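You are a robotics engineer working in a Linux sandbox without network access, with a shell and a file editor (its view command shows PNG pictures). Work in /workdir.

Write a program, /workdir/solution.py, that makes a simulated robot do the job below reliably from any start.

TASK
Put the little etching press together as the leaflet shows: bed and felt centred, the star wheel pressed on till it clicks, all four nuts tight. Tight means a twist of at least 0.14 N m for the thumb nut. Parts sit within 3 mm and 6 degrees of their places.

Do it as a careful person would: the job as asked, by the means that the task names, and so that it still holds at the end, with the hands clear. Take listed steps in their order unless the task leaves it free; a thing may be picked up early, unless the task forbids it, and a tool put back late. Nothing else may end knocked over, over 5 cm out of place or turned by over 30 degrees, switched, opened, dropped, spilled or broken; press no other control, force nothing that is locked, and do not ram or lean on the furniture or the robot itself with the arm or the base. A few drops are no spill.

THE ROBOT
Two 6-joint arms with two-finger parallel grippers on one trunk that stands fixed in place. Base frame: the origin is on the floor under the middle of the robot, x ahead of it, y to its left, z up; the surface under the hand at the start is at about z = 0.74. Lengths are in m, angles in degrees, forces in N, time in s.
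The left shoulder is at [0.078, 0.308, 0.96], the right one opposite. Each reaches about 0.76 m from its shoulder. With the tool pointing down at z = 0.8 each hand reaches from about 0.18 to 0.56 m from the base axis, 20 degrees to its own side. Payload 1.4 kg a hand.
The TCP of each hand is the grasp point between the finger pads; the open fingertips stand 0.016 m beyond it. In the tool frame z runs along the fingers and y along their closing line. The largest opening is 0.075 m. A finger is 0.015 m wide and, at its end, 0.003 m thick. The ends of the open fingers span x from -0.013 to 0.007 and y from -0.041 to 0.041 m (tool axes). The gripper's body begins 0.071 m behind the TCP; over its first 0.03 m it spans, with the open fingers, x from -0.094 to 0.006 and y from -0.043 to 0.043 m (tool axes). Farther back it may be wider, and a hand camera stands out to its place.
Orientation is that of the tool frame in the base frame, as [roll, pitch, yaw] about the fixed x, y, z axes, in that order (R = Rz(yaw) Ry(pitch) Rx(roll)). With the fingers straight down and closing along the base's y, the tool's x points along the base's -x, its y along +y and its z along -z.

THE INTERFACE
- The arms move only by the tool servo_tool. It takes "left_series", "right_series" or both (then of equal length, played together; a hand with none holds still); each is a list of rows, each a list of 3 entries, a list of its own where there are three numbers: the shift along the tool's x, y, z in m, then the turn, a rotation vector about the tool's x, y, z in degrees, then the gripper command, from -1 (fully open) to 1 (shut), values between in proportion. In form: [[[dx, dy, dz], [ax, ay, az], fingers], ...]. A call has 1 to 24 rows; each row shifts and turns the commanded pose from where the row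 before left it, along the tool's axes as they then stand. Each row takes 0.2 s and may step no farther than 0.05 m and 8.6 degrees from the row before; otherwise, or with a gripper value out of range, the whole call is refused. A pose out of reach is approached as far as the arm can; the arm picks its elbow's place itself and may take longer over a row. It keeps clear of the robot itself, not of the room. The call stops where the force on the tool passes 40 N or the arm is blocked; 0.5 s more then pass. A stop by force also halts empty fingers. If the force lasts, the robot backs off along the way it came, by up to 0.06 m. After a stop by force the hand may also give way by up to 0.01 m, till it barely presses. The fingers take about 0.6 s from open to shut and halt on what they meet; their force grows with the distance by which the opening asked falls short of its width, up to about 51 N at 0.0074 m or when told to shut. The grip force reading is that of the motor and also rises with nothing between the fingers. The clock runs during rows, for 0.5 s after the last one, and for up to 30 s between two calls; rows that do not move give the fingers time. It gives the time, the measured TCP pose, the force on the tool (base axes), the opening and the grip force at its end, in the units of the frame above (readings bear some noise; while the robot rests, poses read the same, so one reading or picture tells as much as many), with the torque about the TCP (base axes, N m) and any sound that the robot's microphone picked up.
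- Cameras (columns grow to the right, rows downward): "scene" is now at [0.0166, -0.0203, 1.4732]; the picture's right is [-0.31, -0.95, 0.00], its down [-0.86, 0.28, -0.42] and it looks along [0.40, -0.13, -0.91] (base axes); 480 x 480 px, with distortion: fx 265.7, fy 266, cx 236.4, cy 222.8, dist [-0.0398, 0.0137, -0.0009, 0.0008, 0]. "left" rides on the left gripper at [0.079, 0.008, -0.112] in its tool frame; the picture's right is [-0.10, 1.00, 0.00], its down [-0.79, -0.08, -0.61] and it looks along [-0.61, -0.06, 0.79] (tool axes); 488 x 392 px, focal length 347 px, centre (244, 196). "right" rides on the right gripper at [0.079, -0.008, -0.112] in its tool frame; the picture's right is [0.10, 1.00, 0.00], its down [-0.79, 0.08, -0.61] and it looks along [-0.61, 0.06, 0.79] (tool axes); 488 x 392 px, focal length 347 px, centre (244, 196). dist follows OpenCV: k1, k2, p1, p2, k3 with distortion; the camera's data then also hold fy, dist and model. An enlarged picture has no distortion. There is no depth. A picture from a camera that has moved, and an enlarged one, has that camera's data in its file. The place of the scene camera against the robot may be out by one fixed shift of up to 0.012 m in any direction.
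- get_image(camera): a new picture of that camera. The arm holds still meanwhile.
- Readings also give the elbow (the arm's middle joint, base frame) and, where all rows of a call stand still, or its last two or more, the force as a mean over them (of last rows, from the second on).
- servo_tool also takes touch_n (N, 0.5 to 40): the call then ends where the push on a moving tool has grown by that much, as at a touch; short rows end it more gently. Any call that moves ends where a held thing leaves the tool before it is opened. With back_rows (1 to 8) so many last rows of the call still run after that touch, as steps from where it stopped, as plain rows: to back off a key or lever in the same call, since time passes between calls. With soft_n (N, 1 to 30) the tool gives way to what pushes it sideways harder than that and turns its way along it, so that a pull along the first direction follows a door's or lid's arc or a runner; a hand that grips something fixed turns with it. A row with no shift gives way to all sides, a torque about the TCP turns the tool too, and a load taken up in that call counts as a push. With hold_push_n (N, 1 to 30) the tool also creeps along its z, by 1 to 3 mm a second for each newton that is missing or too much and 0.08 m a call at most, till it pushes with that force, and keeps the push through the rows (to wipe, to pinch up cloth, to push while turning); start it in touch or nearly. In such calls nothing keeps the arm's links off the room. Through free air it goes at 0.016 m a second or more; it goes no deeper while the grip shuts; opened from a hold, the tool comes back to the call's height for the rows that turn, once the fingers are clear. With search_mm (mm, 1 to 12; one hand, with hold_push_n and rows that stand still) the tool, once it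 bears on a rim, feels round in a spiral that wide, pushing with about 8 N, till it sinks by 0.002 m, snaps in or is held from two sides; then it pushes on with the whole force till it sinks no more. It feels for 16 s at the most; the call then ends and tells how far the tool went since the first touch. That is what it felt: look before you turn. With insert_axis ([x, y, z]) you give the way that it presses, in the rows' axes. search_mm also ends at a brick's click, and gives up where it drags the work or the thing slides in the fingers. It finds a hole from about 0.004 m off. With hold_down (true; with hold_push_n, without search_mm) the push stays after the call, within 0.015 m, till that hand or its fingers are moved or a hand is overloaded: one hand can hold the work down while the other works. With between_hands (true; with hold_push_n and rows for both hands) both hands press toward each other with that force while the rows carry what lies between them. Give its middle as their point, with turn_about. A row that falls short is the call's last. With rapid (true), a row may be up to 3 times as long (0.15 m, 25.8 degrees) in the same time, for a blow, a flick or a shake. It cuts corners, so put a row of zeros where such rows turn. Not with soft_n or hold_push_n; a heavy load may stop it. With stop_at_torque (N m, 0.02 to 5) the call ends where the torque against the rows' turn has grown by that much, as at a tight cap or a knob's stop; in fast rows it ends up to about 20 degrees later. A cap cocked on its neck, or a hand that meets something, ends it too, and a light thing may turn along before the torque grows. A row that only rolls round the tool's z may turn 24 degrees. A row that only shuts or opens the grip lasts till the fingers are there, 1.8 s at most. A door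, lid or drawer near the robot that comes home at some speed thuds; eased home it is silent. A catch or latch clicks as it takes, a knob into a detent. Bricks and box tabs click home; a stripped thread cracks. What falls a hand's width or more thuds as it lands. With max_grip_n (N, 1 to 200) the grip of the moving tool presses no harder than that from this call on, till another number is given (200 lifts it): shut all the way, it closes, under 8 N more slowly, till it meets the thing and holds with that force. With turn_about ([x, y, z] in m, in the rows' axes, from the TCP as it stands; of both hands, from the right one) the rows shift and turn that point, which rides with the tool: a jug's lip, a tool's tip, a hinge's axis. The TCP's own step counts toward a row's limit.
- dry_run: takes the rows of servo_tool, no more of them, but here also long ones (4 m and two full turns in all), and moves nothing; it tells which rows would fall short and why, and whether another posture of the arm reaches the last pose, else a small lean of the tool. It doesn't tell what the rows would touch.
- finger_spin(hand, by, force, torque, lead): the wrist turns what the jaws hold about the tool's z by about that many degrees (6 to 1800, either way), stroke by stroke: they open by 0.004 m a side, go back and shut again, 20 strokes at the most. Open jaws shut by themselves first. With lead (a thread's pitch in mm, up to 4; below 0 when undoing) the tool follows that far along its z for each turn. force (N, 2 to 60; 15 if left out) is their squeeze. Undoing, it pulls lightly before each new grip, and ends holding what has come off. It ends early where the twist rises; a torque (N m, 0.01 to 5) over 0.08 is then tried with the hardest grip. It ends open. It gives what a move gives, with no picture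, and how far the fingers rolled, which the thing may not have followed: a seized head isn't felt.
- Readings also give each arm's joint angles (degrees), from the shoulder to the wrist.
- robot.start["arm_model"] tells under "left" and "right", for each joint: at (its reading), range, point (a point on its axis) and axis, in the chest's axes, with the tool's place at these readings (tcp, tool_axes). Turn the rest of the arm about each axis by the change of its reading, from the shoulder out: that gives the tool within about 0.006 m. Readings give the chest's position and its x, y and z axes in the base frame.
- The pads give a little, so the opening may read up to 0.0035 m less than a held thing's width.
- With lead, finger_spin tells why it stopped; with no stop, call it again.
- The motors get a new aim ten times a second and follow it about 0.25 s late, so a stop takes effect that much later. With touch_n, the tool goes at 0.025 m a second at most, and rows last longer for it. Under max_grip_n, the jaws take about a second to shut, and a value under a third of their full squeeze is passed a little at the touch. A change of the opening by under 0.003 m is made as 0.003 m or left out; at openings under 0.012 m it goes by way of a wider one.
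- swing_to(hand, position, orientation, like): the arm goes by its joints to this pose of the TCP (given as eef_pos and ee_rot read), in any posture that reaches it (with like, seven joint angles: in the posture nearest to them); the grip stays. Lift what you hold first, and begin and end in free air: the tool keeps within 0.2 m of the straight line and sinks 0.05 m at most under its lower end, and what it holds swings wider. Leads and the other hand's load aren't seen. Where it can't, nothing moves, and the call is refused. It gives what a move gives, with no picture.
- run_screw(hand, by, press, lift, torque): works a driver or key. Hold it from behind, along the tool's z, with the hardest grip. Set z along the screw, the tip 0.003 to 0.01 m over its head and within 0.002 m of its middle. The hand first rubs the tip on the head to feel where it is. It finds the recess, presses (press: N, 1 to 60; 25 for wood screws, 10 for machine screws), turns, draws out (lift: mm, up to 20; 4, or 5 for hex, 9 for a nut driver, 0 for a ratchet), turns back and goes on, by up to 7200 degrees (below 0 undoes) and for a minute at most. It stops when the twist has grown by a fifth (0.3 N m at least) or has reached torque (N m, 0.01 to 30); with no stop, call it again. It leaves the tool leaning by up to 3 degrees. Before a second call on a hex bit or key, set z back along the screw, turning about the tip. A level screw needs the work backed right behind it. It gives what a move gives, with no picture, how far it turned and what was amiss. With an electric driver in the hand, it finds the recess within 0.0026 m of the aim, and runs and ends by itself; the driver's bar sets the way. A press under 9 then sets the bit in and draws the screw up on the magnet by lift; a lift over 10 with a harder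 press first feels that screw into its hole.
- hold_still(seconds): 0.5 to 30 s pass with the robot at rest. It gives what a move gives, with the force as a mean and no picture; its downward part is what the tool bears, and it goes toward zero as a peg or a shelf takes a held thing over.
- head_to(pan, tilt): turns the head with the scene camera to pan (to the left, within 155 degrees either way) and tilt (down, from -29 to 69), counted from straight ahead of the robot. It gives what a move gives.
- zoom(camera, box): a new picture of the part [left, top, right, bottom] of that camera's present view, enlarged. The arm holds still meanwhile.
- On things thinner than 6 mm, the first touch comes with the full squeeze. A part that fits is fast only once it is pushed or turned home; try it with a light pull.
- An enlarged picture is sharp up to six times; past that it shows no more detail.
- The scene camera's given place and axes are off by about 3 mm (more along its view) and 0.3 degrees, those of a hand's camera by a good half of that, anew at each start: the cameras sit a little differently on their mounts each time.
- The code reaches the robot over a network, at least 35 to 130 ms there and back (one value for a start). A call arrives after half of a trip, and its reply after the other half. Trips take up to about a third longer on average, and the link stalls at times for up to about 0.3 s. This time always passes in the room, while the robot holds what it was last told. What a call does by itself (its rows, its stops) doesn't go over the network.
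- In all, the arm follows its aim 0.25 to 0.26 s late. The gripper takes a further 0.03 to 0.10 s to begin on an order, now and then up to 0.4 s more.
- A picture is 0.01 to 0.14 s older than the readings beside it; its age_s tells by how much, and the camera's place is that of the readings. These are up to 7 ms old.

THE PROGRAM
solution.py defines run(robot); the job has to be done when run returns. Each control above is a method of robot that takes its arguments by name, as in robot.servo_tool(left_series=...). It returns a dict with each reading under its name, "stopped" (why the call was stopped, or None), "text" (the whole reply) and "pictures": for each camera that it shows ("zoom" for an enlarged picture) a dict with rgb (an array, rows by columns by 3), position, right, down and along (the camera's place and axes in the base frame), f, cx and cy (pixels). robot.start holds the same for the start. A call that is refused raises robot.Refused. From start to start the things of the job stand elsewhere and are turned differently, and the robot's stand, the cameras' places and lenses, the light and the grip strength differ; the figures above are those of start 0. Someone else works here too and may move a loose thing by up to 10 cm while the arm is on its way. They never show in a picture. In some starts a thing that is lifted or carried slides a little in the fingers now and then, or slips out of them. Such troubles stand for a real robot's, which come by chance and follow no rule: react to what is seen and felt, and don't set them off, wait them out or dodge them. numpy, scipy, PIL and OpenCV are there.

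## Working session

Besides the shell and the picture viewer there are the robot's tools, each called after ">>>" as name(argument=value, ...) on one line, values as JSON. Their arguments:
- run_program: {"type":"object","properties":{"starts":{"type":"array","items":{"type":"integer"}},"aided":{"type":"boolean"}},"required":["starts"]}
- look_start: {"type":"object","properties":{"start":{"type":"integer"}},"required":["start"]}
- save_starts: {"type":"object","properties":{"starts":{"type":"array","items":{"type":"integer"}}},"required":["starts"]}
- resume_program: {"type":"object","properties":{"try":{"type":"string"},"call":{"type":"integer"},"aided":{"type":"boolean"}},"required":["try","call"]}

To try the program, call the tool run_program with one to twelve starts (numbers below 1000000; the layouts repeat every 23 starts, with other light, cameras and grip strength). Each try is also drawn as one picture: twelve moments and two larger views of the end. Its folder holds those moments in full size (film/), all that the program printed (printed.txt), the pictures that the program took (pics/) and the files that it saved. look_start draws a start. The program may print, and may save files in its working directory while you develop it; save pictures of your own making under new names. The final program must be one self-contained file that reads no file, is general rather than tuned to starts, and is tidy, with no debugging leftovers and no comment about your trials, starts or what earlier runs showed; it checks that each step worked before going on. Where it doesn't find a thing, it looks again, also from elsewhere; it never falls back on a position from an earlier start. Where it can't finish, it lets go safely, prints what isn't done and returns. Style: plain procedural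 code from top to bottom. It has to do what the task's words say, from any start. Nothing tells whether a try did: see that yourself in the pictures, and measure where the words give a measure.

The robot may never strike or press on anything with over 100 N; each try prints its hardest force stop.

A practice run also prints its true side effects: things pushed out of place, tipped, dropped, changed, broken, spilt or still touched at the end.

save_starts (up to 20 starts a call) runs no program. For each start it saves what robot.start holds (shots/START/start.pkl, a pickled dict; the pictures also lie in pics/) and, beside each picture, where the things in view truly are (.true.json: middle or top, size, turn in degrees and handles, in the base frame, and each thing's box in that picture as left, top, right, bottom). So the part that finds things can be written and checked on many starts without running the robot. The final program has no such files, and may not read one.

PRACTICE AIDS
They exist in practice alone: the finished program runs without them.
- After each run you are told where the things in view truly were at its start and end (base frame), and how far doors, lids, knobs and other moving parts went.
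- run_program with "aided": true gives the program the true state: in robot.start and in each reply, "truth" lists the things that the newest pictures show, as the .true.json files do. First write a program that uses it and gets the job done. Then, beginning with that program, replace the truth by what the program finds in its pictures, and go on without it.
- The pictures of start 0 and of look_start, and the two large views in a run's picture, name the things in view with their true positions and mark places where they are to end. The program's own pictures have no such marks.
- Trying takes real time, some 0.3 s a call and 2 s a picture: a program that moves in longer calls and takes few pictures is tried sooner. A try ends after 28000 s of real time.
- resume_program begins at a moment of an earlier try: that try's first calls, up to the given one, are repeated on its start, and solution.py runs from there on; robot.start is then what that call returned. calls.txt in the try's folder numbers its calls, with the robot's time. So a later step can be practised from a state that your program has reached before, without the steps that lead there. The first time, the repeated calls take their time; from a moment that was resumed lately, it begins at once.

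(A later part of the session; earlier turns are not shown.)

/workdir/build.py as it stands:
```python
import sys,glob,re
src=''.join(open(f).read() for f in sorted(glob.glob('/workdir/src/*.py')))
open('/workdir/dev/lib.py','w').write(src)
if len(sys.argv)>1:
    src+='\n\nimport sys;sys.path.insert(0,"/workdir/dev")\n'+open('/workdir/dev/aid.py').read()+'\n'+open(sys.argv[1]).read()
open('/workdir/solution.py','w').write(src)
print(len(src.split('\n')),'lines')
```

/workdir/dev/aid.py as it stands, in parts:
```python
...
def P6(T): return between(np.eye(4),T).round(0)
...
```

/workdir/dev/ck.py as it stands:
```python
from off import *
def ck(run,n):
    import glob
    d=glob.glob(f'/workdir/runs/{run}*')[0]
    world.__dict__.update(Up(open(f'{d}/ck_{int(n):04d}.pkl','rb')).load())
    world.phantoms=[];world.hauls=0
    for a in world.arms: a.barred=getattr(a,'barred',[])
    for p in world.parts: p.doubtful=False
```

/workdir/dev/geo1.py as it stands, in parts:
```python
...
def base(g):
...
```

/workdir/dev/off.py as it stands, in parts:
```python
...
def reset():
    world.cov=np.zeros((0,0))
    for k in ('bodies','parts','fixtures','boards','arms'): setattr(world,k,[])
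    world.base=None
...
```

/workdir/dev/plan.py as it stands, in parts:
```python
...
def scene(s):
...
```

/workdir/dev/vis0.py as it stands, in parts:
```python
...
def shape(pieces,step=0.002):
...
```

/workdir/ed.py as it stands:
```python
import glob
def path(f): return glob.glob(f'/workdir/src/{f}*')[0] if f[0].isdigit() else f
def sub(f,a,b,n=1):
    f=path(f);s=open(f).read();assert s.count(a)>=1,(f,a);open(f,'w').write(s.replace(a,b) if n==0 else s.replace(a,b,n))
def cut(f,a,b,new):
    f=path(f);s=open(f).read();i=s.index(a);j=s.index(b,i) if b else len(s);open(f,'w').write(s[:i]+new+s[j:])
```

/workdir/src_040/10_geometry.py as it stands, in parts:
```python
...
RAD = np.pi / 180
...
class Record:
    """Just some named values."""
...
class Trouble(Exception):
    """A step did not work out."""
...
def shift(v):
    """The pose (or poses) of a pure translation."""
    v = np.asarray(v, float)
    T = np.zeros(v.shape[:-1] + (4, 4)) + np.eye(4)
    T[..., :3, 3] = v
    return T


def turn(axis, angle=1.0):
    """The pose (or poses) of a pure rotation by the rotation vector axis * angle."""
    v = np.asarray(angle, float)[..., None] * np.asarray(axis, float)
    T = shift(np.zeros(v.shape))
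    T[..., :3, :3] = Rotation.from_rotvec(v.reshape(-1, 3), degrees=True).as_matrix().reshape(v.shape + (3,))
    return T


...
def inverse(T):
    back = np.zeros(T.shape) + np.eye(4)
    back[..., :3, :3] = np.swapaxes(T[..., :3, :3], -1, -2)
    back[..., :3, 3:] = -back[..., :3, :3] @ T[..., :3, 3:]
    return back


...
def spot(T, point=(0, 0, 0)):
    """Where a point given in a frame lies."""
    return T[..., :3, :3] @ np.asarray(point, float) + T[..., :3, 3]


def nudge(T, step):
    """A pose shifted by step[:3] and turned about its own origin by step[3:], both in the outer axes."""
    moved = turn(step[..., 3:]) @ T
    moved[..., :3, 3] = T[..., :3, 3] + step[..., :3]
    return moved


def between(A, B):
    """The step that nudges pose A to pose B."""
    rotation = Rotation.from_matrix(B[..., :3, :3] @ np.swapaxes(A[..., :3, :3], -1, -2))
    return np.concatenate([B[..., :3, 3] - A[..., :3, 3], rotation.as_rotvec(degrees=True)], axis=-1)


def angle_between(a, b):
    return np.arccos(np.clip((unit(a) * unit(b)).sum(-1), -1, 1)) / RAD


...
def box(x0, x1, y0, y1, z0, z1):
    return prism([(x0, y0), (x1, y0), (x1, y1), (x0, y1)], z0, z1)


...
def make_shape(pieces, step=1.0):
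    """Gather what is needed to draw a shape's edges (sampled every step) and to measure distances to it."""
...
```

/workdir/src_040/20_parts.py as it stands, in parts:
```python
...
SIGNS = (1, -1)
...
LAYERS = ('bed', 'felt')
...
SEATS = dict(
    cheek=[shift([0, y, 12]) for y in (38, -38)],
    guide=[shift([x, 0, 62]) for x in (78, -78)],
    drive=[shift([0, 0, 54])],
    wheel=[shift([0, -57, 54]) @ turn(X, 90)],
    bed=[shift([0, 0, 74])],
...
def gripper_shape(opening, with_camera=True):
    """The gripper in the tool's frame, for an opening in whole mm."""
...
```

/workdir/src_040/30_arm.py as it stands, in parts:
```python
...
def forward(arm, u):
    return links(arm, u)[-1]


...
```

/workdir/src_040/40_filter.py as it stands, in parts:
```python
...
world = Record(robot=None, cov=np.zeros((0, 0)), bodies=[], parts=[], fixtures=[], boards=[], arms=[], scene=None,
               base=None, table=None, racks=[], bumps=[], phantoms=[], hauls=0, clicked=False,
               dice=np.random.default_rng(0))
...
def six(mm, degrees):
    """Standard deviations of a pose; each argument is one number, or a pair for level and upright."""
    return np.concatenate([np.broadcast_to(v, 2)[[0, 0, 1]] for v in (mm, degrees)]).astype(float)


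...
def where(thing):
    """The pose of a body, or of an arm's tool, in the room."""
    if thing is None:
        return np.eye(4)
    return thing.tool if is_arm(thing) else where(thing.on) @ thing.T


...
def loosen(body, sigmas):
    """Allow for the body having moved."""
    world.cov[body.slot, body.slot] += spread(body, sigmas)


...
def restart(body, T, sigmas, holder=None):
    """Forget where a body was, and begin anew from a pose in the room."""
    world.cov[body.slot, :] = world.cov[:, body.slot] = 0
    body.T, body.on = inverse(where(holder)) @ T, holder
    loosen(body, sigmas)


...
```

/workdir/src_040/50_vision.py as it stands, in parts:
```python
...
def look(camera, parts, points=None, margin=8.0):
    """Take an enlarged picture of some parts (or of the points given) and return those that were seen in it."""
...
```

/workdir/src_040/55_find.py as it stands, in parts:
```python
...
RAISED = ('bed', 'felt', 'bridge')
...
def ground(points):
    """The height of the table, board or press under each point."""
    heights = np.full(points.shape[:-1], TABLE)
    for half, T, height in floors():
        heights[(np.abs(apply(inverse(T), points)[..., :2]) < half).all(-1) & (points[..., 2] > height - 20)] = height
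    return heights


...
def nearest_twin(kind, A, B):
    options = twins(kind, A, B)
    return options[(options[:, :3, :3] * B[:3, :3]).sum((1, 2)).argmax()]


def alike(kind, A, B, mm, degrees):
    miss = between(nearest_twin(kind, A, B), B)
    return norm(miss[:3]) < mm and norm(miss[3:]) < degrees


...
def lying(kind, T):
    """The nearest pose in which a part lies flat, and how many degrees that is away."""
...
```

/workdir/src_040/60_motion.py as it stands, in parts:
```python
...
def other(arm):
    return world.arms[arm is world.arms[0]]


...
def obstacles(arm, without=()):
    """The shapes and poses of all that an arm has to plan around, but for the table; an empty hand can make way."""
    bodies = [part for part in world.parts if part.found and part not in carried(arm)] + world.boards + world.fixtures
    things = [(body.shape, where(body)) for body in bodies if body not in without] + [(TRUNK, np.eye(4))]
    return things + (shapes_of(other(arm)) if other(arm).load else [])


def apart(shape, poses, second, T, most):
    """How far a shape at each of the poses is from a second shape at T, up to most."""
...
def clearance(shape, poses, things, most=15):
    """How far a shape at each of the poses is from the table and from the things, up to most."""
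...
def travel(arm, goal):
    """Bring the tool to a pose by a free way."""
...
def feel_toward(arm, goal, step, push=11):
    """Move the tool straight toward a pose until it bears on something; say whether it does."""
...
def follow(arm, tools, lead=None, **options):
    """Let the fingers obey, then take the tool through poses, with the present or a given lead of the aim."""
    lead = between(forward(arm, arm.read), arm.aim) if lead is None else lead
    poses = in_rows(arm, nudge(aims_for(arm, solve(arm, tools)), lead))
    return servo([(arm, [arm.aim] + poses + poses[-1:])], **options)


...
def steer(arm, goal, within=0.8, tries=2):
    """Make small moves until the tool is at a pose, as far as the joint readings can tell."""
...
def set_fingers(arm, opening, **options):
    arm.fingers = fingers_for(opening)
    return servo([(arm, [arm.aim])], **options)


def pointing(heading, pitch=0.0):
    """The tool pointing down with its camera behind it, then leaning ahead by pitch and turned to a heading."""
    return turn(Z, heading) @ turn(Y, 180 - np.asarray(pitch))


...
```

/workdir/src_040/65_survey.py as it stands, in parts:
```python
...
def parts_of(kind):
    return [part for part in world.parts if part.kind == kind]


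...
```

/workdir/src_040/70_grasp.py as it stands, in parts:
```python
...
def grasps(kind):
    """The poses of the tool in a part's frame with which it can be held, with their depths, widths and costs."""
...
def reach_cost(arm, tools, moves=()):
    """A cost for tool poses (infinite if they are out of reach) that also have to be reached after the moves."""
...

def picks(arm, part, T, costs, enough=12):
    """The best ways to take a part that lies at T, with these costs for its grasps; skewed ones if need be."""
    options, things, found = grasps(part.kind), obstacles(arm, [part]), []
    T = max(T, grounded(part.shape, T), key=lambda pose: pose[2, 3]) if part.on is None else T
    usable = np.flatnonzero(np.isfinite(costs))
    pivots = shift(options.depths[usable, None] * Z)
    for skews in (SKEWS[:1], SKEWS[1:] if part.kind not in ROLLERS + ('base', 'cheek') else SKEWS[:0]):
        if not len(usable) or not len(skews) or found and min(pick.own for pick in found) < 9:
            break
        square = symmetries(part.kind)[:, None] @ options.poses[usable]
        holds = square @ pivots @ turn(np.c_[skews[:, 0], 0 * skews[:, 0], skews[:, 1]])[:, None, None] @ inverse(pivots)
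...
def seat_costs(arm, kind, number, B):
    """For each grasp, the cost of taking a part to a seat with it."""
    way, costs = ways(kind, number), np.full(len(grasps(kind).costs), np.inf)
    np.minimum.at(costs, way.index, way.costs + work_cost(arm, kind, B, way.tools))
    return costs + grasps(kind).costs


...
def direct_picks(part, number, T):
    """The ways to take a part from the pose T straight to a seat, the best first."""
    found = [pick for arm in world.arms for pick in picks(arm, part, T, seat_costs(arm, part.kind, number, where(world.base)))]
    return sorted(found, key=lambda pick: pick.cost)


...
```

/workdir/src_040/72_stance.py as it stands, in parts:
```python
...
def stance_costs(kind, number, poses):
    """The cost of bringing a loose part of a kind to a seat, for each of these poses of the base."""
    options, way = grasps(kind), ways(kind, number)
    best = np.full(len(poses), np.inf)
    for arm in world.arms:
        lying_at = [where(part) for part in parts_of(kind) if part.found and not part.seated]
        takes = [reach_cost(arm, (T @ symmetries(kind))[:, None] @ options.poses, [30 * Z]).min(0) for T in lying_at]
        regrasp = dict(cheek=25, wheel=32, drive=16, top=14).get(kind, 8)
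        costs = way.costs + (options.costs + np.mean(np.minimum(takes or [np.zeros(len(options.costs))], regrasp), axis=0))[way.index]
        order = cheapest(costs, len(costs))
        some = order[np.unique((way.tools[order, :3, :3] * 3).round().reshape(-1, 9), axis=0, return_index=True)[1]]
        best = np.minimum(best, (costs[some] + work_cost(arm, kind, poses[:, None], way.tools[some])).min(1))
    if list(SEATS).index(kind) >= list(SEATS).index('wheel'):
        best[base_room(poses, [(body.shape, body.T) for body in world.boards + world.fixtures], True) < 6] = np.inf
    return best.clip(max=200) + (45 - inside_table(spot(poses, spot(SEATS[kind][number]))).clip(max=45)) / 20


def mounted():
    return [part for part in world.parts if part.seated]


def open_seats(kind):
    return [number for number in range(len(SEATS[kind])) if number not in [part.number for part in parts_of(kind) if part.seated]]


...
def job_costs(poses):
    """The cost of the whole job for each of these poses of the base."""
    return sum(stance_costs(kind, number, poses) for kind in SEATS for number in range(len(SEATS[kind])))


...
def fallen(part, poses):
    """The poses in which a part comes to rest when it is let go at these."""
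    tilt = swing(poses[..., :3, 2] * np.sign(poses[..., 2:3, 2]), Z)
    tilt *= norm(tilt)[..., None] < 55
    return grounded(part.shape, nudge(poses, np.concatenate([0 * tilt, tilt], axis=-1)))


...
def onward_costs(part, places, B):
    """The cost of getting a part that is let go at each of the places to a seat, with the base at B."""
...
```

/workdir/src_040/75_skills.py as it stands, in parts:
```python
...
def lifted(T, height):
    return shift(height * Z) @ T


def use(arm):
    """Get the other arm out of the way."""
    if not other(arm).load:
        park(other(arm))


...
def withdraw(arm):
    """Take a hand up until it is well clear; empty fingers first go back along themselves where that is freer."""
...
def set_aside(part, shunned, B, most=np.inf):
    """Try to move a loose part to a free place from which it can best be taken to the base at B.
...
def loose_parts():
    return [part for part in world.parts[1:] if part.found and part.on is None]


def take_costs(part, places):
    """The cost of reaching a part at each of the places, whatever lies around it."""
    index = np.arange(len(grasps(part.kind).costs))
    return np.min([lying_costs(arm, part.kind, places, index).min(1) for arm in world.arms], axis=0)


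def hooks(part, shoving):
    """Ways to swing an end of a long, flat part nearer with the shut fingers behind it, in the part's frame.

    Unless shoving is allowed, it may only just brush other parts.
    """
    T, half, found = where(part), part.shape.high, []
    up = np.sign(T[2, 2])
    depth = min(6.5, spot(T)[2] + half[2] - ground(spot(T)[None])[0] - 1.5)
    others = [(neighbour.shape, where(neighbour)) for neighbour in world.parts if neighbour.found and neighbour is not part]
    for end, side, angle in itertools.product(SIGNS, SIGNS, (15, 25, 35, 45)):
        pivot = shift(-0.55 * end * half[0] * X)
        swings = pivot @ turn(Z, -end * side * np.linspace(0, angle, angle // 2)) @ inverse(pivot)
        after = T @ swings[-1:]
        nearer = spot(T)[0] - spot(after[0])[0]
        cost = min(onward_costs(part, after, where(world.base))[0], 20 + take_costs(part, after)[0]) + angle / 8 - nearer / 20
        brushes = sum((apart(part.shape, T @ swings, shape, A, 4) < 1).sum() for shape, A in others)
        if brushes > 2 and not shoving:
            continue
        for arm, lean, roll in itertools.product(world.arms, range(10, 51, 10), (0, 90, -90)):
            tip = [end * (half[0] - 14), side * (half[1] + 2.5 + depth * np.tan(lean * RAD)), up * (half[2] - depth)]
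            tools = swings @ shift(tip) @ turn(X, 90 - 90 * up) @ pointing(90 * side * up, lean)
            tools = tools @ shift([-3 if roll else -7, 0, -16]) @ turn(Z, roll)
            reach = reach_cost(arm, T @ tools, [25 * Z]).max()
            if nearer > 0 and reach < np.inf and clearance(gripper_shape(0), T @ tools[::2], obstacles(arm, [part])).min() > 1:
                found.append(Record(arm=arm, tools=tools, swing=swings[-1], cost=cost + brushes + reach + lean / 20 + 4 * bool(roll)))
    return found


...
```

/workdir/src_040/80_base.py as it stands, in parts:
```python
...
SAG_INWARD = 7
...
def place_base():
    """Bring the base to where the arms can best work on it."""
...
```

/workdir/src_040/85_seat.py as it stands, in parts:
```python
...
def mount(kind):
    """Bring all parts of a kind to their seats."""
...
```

```bash
cd /workdir && cat > /tmp/e1.py <<'E'
from ed import *
sub('70','''def picks(arm, part, T, costs, enough=12):
    """The best ways to take a part that lies at T, with these costs for its grasps; skewed ones if need be."""
    options, things, found = grasps(part.kind), obstacles(arm, [part]), []''','''def picks(arm, part, T, costs, enough=12, ignored=()):
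    """The best ways to take a part that lies at T, with these costs for its grasps; skewed ones if need be."""
    options, things, found = grasps(part.kind), obstacles(arm, [part, *ignored]), []''')
cut('75','def hooks(part, shoving):',None,'''def descent(opening, tools):
    """The gripper's shape, and its poses on the way down to these."""
    return gripper_shape(round(opening)), np.concatenate([lifted(tools, height) for height in (0, 15, 35)])


def open_picks(part):
    """Ways to take a part if no other loose ones lay around, each with the room that it needs."""
    T, costs = where(part), grasps(part.kind).costs
    return [Record(cost=pick.cost, room=[descent(pick.span + 7, T @ pick.hold[None])])
            for arm in world.arms for pick in picks(arm, part, T, costs, 60, loose_parts())]


def hooks(part):
    """Ways to swing an end of a long, flat part nearer with the shut fingers behind it, each with the room that it needs."""
    T, half, found = where(part), part.shape.high, []
    up = np.sign(T[2, 2])
    depth = min(6.5, spot(T)[2] + half[2] - ground(spot(T)[None])[0] - 1.5)
    finger_room = make_shape([box(-22, 22, -half[1] - 14, half[1] + 14, -half[2], half[2])], 20)
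    for end, side, angle in itertools.product(SIGNS, SIGNS, (27, 36, 45)):
        pivot = shift(-0.55 * end * half[0] * X)
        swings = pivot @ turn(Z, -end * side * np.linspace(0, angle, angle // 2)) @ inverse(pivot)
        likely = T @ swings[-3:-2]
        nearer = spot(T)[0] - spot(likely[0])[0]
        if nearer <= 0:
            continue
        cost = min(onward_costs(part, likely, where(world.base))[0], 20 + take_costs(part, likely)[0]) + angle / 8 - nearer / 20
        room = [(part.shape, T @ swings[::-3]), (finger_room, T @ swings[-1:] @ shift(end * (half[0] - 22) * X))]
        for arm, lean, roll in itertools.product(world.arms, range(10, 51, 10), (0, 90, -90)):
            tip = [end * (half[0] - 14), side * (half[1] + 2.5 + depth * np.tan(lean * RAD)), up * (half[2] - depth)]
            tools = swings @ shift(tip) @ turn(X, 90 - 90 * up) @ pointing(90 * side * up, lean)
            tools = tools @ shift([-3 if roll else -7, 0, -16]) @ turn(Z, roll)
            reach = reach_cost(arm, T @ tools, [25 * Z]).max()
            if reach < np.inf and clearance(gripper_shape(0), T @ tools[::2], obstacles(arm, loose_parts())).min() > 1:
                found.append(Record(arm=arm, tools=tools, swing=swings[-1], room=room + [descent(0, T @ tools[::4])],
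                                    cost=cost + reach + lean / 20 + 4 * bool(roll)))
    return found


def draw_nearer(part, hook):
    """Swing a flat part that is out of reach toward the robot, unless it is not where it was expected."""
    arm, planned = hook.arm, where(part)
    use(arm)
    set_fingers(arm, 0, max_grip_n=15)
    travel(arm, lifted(planned @ hook.tools[0], 25))
    for height in (14, 8):
        loosen(part, six((2, 1), (1, 2)))
        part.found = bool(look(arm.camera, [part]))
        if not part.found or not alike(part.kind, where(part), planned, 14, 12):
            return
        T = nearest_twin(part.kind, where(part), planned)
        steer(arm, lifted(T @ hook.tools[0], height))
    feel_toward(arm, T @ hook.tools[0], 3)
    follow(arm, T @ hook.tools[1:], touch_n=14)
    withdraw(arm)
    restart(part, T @ hook.swing, six(10, 10))
    part.found = False


def lying_in(room):
    """The loose parts that lie in a room, which is given as shapes with their poses."""
    return [part for part in loose_parts() if any(apart(shape, poses, part.shape, where(part), 5).min() < 3 for shape, poses in room)]


def work_free(part, shunned, B, waiting):
    """Set a part aside, or draw it nearer, or do so to one that hinders this and is not waiting; False if nothing works."""
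    far = part.kind in RAISED and take_costs(part, where(part)[None])[0] > 4
    if set_aside(part, shunned, B, 55 if far else np.inf):
        return True
    plans, tried = hooks(part) if far else open_picks(part), list(waiting)
    for plan in plans:
        plan.hinderers = [neighbour for neighbour in lying_in(plan.room) if neighbour is not part]
        plan.cost += sum(30 if neighbour in waiting else 10 for neighbour in plan.hinderers)
    plans.sort(key=lambda plan: plan.cost)
    for plan in plans:
        if far and not plan.hinderers:
            draw_nearer(part, plan)
            return True
        for neighbour in plan.hinderers:
            if neighbour not in tried and len(waiting) < 2:
                tried.append(neighbour)
                if work_free(neighbour, shunned + [(shape, T) for shape, poses in plan.room for T in poses], B, waiting + [part]):
                    return True
    if far and set_aside(part, shunned, B):
        return True
    if far and plans:
        draw_nearer(part, plans[0])
    return far and bool(plans)


def get_at(part, shunned, B):
    """Do the next thing toward setting a part aside; if there is none, have it looked for anew."""
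    if not work_free(part, shunned, B, []):
        part.found = False
        if part.doubtful:
            world.phantoms.append(spot(where(part)))
        raise Trouble(f'no way to take the {part.kind}')
''')
sub('72','''.get(kind, 8)
        costs = way.costs''','''.get(kind, 8)
        # There is seldom room to pass a long part from one hand to the other.
        regrasp += 60 * any(kind in LAYERS and arm.side * spot(T)[1] < 0 for T in lying_at)
        costs = way.costs''')
E
python3 /tmp/e1.py && python3 build.py && cat dev/off.py && cat > dev/plan3.py <<'E'
from plan import *
O=[]
def m_take(part,pick):
    a=pick.arm;a.load=part;a.width=pick.width;part.source=where(part);a.tool=where(part)@pick.square;part.T=inverse(pick.square);part.on=a
    O.append(f'{part.kind}:{a.name[0]}{pick.cost:.0f}');return True
def rest(a):
    a.load=None;a.tool=forward(a,a.read)
def m_put(arm,T):
    p=arm.load;p.on=None;p.T=lying(p.kind,fallen(p,T))[0];rest(arm);O.append(f'PUT{P6(p.T)[[0,1,5]]}')
def m_draw(p,h):
    p.T=p.T@nudge(np.eye(4),0.9*between(np.eye(4),h.swing));O.append(f'HOOK {p.kind} {h.arm.name[0]}{h.cost:.0f} lean{angle_between(h.tools[0,:3,2],-Z):.0f} {[q.kind for q in h.hinderers]} {P6(p.T)[[0,1,5]]}')
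def m_release(arm,plan):
    p=arm.load;p.T=plan.seat;p.on=world.base;p.seated=True;p.number=plan.number;rest(arm);O[-1]+=f'>{plan.cost:.0f}'+(f'd{plan.drop:.0f}' if plan.drop else '')
def m_haul(pk,path):
    world.base.T=shift(-SAG_INWARD*X*(len(pk)>1))@path[-1];O.append(('MOVE' if len(pk)>1 else 'PULL')+f'{P6(world.base.T)[[0,1,5]]}')
lib.take=m_take;lib.put_down=m_put;lib.draw_nearer=m_draw;lib.release=m_release;lib.haul=m_haul
lib.insert=lambda a,p:p;lib.lay_true=lambda *a:0;lib.find_missing=lambda:0
lib.press_home=lambda *a:setattr(world,'clicked',True)
def go(name,first=True,kinds=SEATS):
    t0=time.time();O.append(f'{P6(where(world.base))[[0,1,5]]}')
    for p in world.parts: p.doubtful=False;p.twist=0
    try:
        if first: place_base();O.append(f'J{job_costs(where(world.base)[None])[0]:.0f}')
        for k in kinds: mount(k)
    except Trouble as e: O.append('TROUBLE '+str(e))
    print(name,' | '.join(O),f'{time.time()-t0:.0f}s\n',flush=True);O.clear()
if __name__=='__main__':
    for a in sys.argv[1:]:
        if ':' in a:
            from ck import ck
            reset();ck(*a.split(':'));world.hauls=0;go(a,not mounted(),[k for k in SEATS if k!='nut'])
        else: scene(int(a));world.hauls=0;go(a)
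E
cd dev; (python3 plan3.py 040_start37:339 040_start62:386 040_start43:342 040_start62:116 > /tmp/p1.txt 2>&1 &) ; python3 plan3.py 040_start49:28 040_start65:34 2>&1 | cut -c1-900; sleep 20; cat /tmp/p1.txt | cut -c1-900
```

```text
3260 lines
from lib import *
exec(open('/workdir/dev/aid.py').read())
import lib
def reset():
    world.cov=np.zeros((0,0))
    for k in ('bodies','parts','fixtures','boards','arms'): setattr(world,k,[])
    world.base=None
def load(s,run='009'):
    st,tiles,truth,reply,wide=pickle.load(open(f'/workdir/runs/{run}_start{s}/cap.pkl','rb'))
    reset()
    class R: start=st
    wake(R);note_reply(reply)
    T={}
    for tl in truth:
        for t in tl or []: T[(t['name'],tuple(t['centre']))]=t
    return tiles,list(T.values()),wide
def mosaic(tiles,f=1200):
    spans=np.array([[(np.array(c)-[t['cx'],t['cy']])/t['f']*f for c in ([0,0],t['rgb'].shape[1::-1])] for t in tiles])
    low=np.floor(spans[:,0].min(0));size=np.ceil(spans[:,1].max(0)-low).astype(int)
    rgb=np.zeros((size[1],size[0],3),np.uint8)
    for t,(a,b) in zip(tiles,spans-low):
        k=f/t['f'];i,j=np.ceil(a+2).astype(int),np.floor(b-2).astype(int)
        M=np.array([[k,0,0],[0,k,0]]);M[:,2]=a-i+0.5*k-0.5
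        rgb[i[1]:j[1],i[0]:j[0]]=cv2.warpAffine(t['rgb'],M,tuple(map(int,j-i)),flags=cv2.INTER_CUBIC,borderMode=cv2.BORDER_REPLICATE)
    return make_view(world.scene,rgb,f,-low)
if __name__=='__main__':
    ims=[]
    for s in (3,16):
        tiles,truth,wide=load(s);v=mosaic(tiles);print(v.size,[round(t['f']) for t in tiles],[t['name'] for t in truth]);ims.append(cv2.resize(v.rgb,None,fx=.65,fy=.65,interpolation=cv2.INTER_AREA))
    sheet(ims,'/tmp/a.png',1)
040_start49:28 [513. 107. -76.] | nut:l6 | PUT[432. 604.  60.] | MOVE[422. 110. -75.] | J127 | cheek:l3>1 | cheek:l3>1 | guide:l10>1 | guide:l7>0 | drive:r19>17d38 | wheel:r33 | PUT[ 456. -212.   30.] | wheel:l23>13 | felt:r34 | PUT[ 468. -356.   90.] | HOOK bed r24 lean40 [] [ 626. -147.   64.] | bed:r7>2 | felt:r20>4d4 | top:r5>3d5 | block:l2>1 | block:l28>19d6 | bridge:l10>4 | bridge:l11>5 54s

040_start65:34 [ 517.  108. -102.] | nut:l6 | PUT[ 444.  604. -120.] | MOVE[ 428.  130. -105.] | J105 | cheek:l3>1 | cheek:l3>1 | guide:l3>0 | guide:l7>0 | drive:r19>16d38 | wheel:r25>15 | felt:r39 | PUT[ 444. -488.   90.] | HOOK bed r24 lean40 [] [ 614. -130.   59.] | bed:r8>2 | felt:r20>4d4 | top:r5>3d5 | block:l1>0 | block:l2>1 | bridge:l9>7 | bridge:l10>4 11s

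040_start37:339 [ 416.  -39. -104.] | felt:r34 | PUT[ 396. -560.  -90.] | HOOK bed r24 lean40 [] [ 618. -312.  124.] | bed:r9>7 | felt:r20>5d4 | top:r4>2d5 | block:l4>3 | block:l2>1 | bridge:l9>5 | bridge:l10>1 17s

040_start62:386 [506.  30.   9.] | HOOK felt r26 lean30 [] [ 608. -291.   64.] | felt:r36 | PUT[ 528. -464.  -90.] | HOOK bed r30 lean40 [] [ 672. -252.   47.] | bed:r10>1 | felt:r21>4d4 | top:r5>3d5 | block:l2>2d3 | block:l5>2 | bridge:l11>1 | TROUBLE no way to take the bridge 8s

040_start43:342 [ 444.  -42. -106.] | felt:r35 | PUT[ 444. -488.    0.] | HOOK bed r24 lean40 [] [ 620. -335.  121.] | bed:r9>3d2 | felt:r20>5d4 | top:r4>2d5 | block:l4>3 | block:l2>2d3 | bridge:l13>4 | bridge:l11>5 3s

040_start62:116 [506.  29.   9.] | TROUBLE no way to take the guide 13s
```

```bash
cd /workdir/dev && cat > t9.py <<'E'
from plan3 import *
from ck import ck
ck('040_start62',116)
for p in world.parts: print(p.kind,p.found,p.seated,P6(where(p)))
print(open_seats('guide'))
for g in parts_of('guide'):
    print('guide',P6(where(g)), [round(c.cost) for c in direct_picks(g,0,where(g))[:3]])
    pl=open_picks(g)
    print(len(pl),[(round(p.cost),[q.kind for q in lying_in(p.room) if q is not g]) for p in pl[:10]])
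    for a in world.arms:
        f=picks(a,g,where(g),grasps('guide').costs,60);print(a.name,[(round(p.cost),P6(p.hold)) for p in f[:3]])
        f=picks(a,g,where(g),seat_costs(a,'guide',0,where(world.base)),60,loose_parts());print(a.name,'direct',[(round(p.cost),P6(p.hold),[q.kind for q in lying_in([descent(p.span+7,where(g)@p.hold[None])]) if q is not g]) for p in f[:3]])
E
python3 t9.py
```

```text
base True False [506.  29. 744.  -0.   0.   9.]
cheek True True [501.  66. 756.  -0.  -0.   9.]
cheek True True [513.  -9. 757.  -0.  -0.   9.]
bed True False [ 707. -268.  761.   -0.    0.   88.]
bridge True False [632. 210. 761.  -0.  -1.  90.]
bridge True False [614. 333. 757. -29. -33.  91.]
felt True False [ 623. -295.  759.   -0.    0.   88.]
guide True False [555. 179. 756.  -1.  -0.  89.]
guide True False [557. 233. 754.  -2.  -2.  88.]
drive True False [ 536. -182.  764.   -0.   -1.  -92.]
top True False [ 534. -244.  764.   -0.    0.   89.]
wheel True False [ 496. -344.  749.   -0.   -0.   79.]
block True False [519. 281. 763.   0.  -0. 100.]
block True False [570. 342. 763.  -0.  -0.  80.]
nut True False [473. 179. 756.  -0.   0.  -1.]
nut True False [474. 296. 756.  -0.   0.  22.]
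nut True False [436. 227. 750.  15. -26.   3.]
nut True False [431. 341. 752.  62. -72. -53.]
[0, 1]
guide [555. 179. 756.  -1.  -0.  89.] [25]
34 [(9, []), (9, []), (9, []), (9, []), (10, []), (10, []), (10, []), (10, []), (10, []), (11, [])]
left [(9, array([  0.,   2.,  15., 122., 122., -11.])), (9, array([  0.,   2.,  15., 122., 122., -11.])), (9, array([  0.,  10.,  15., 122., 122., -11.]))]
left direct [(25, array([  0.,  28.,  12., 104., 104., -38.]), [])]
right []
right direct []
guide [557. 233. 754.  -2.  -2.  88.] [25]
62 [(7, []), (7, []), (7, []), (8, []), (8, []), (8, []), (8, []), (8, []), (8, []), (8, [])]
left [(7, array([  0.,   2.,  15., 122., 122., -11.])), (7, array([  0.,   2.,  15., 122., 122., -11.])), (7, array([ -0.,  -6.,  15., 122., 122., -11.]))]
left direct [(25, array([  0.,  28.,  12., 104., 104., -38.]), [])]
right []
right direct []
```

```bash
cd /workdir && ls && wc -l src/*.py && ls runs | tail -20
```

```text
L.sh
S.sh
build.py
dev
ed.py
lint.py
mon.sh
mont.py
pics
runs
shots
solution.py
src
src_033
src_037
src_038
src_040
start0
   214 src/10_geometry.py
   116 src/20_parts.py
    66 src/30_arm.py
   185 src/40_filter.py
   258 src/50_vision.py
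   379 src/55_find.py
   330 src/60_motion.py
   203 src/65_survey.py
   257 src/70_grasp.py
   192 src/72_stance.py
   294 src/75_skills.py
   155 src/80_base.py
   281 src/85_seat.py
   265 src/87_fasten.py
    64 src/90_job.py
  3259 total
037_start18
037_start20
037_start21
037_start22
037_start23
037_start30
038_start24
038_start26
038_start33
038_start34
038_start39
038_start42
039_start23
039_start34
040_start36
040_start37
040_start43
040_start49
040_start62
040_start65
```

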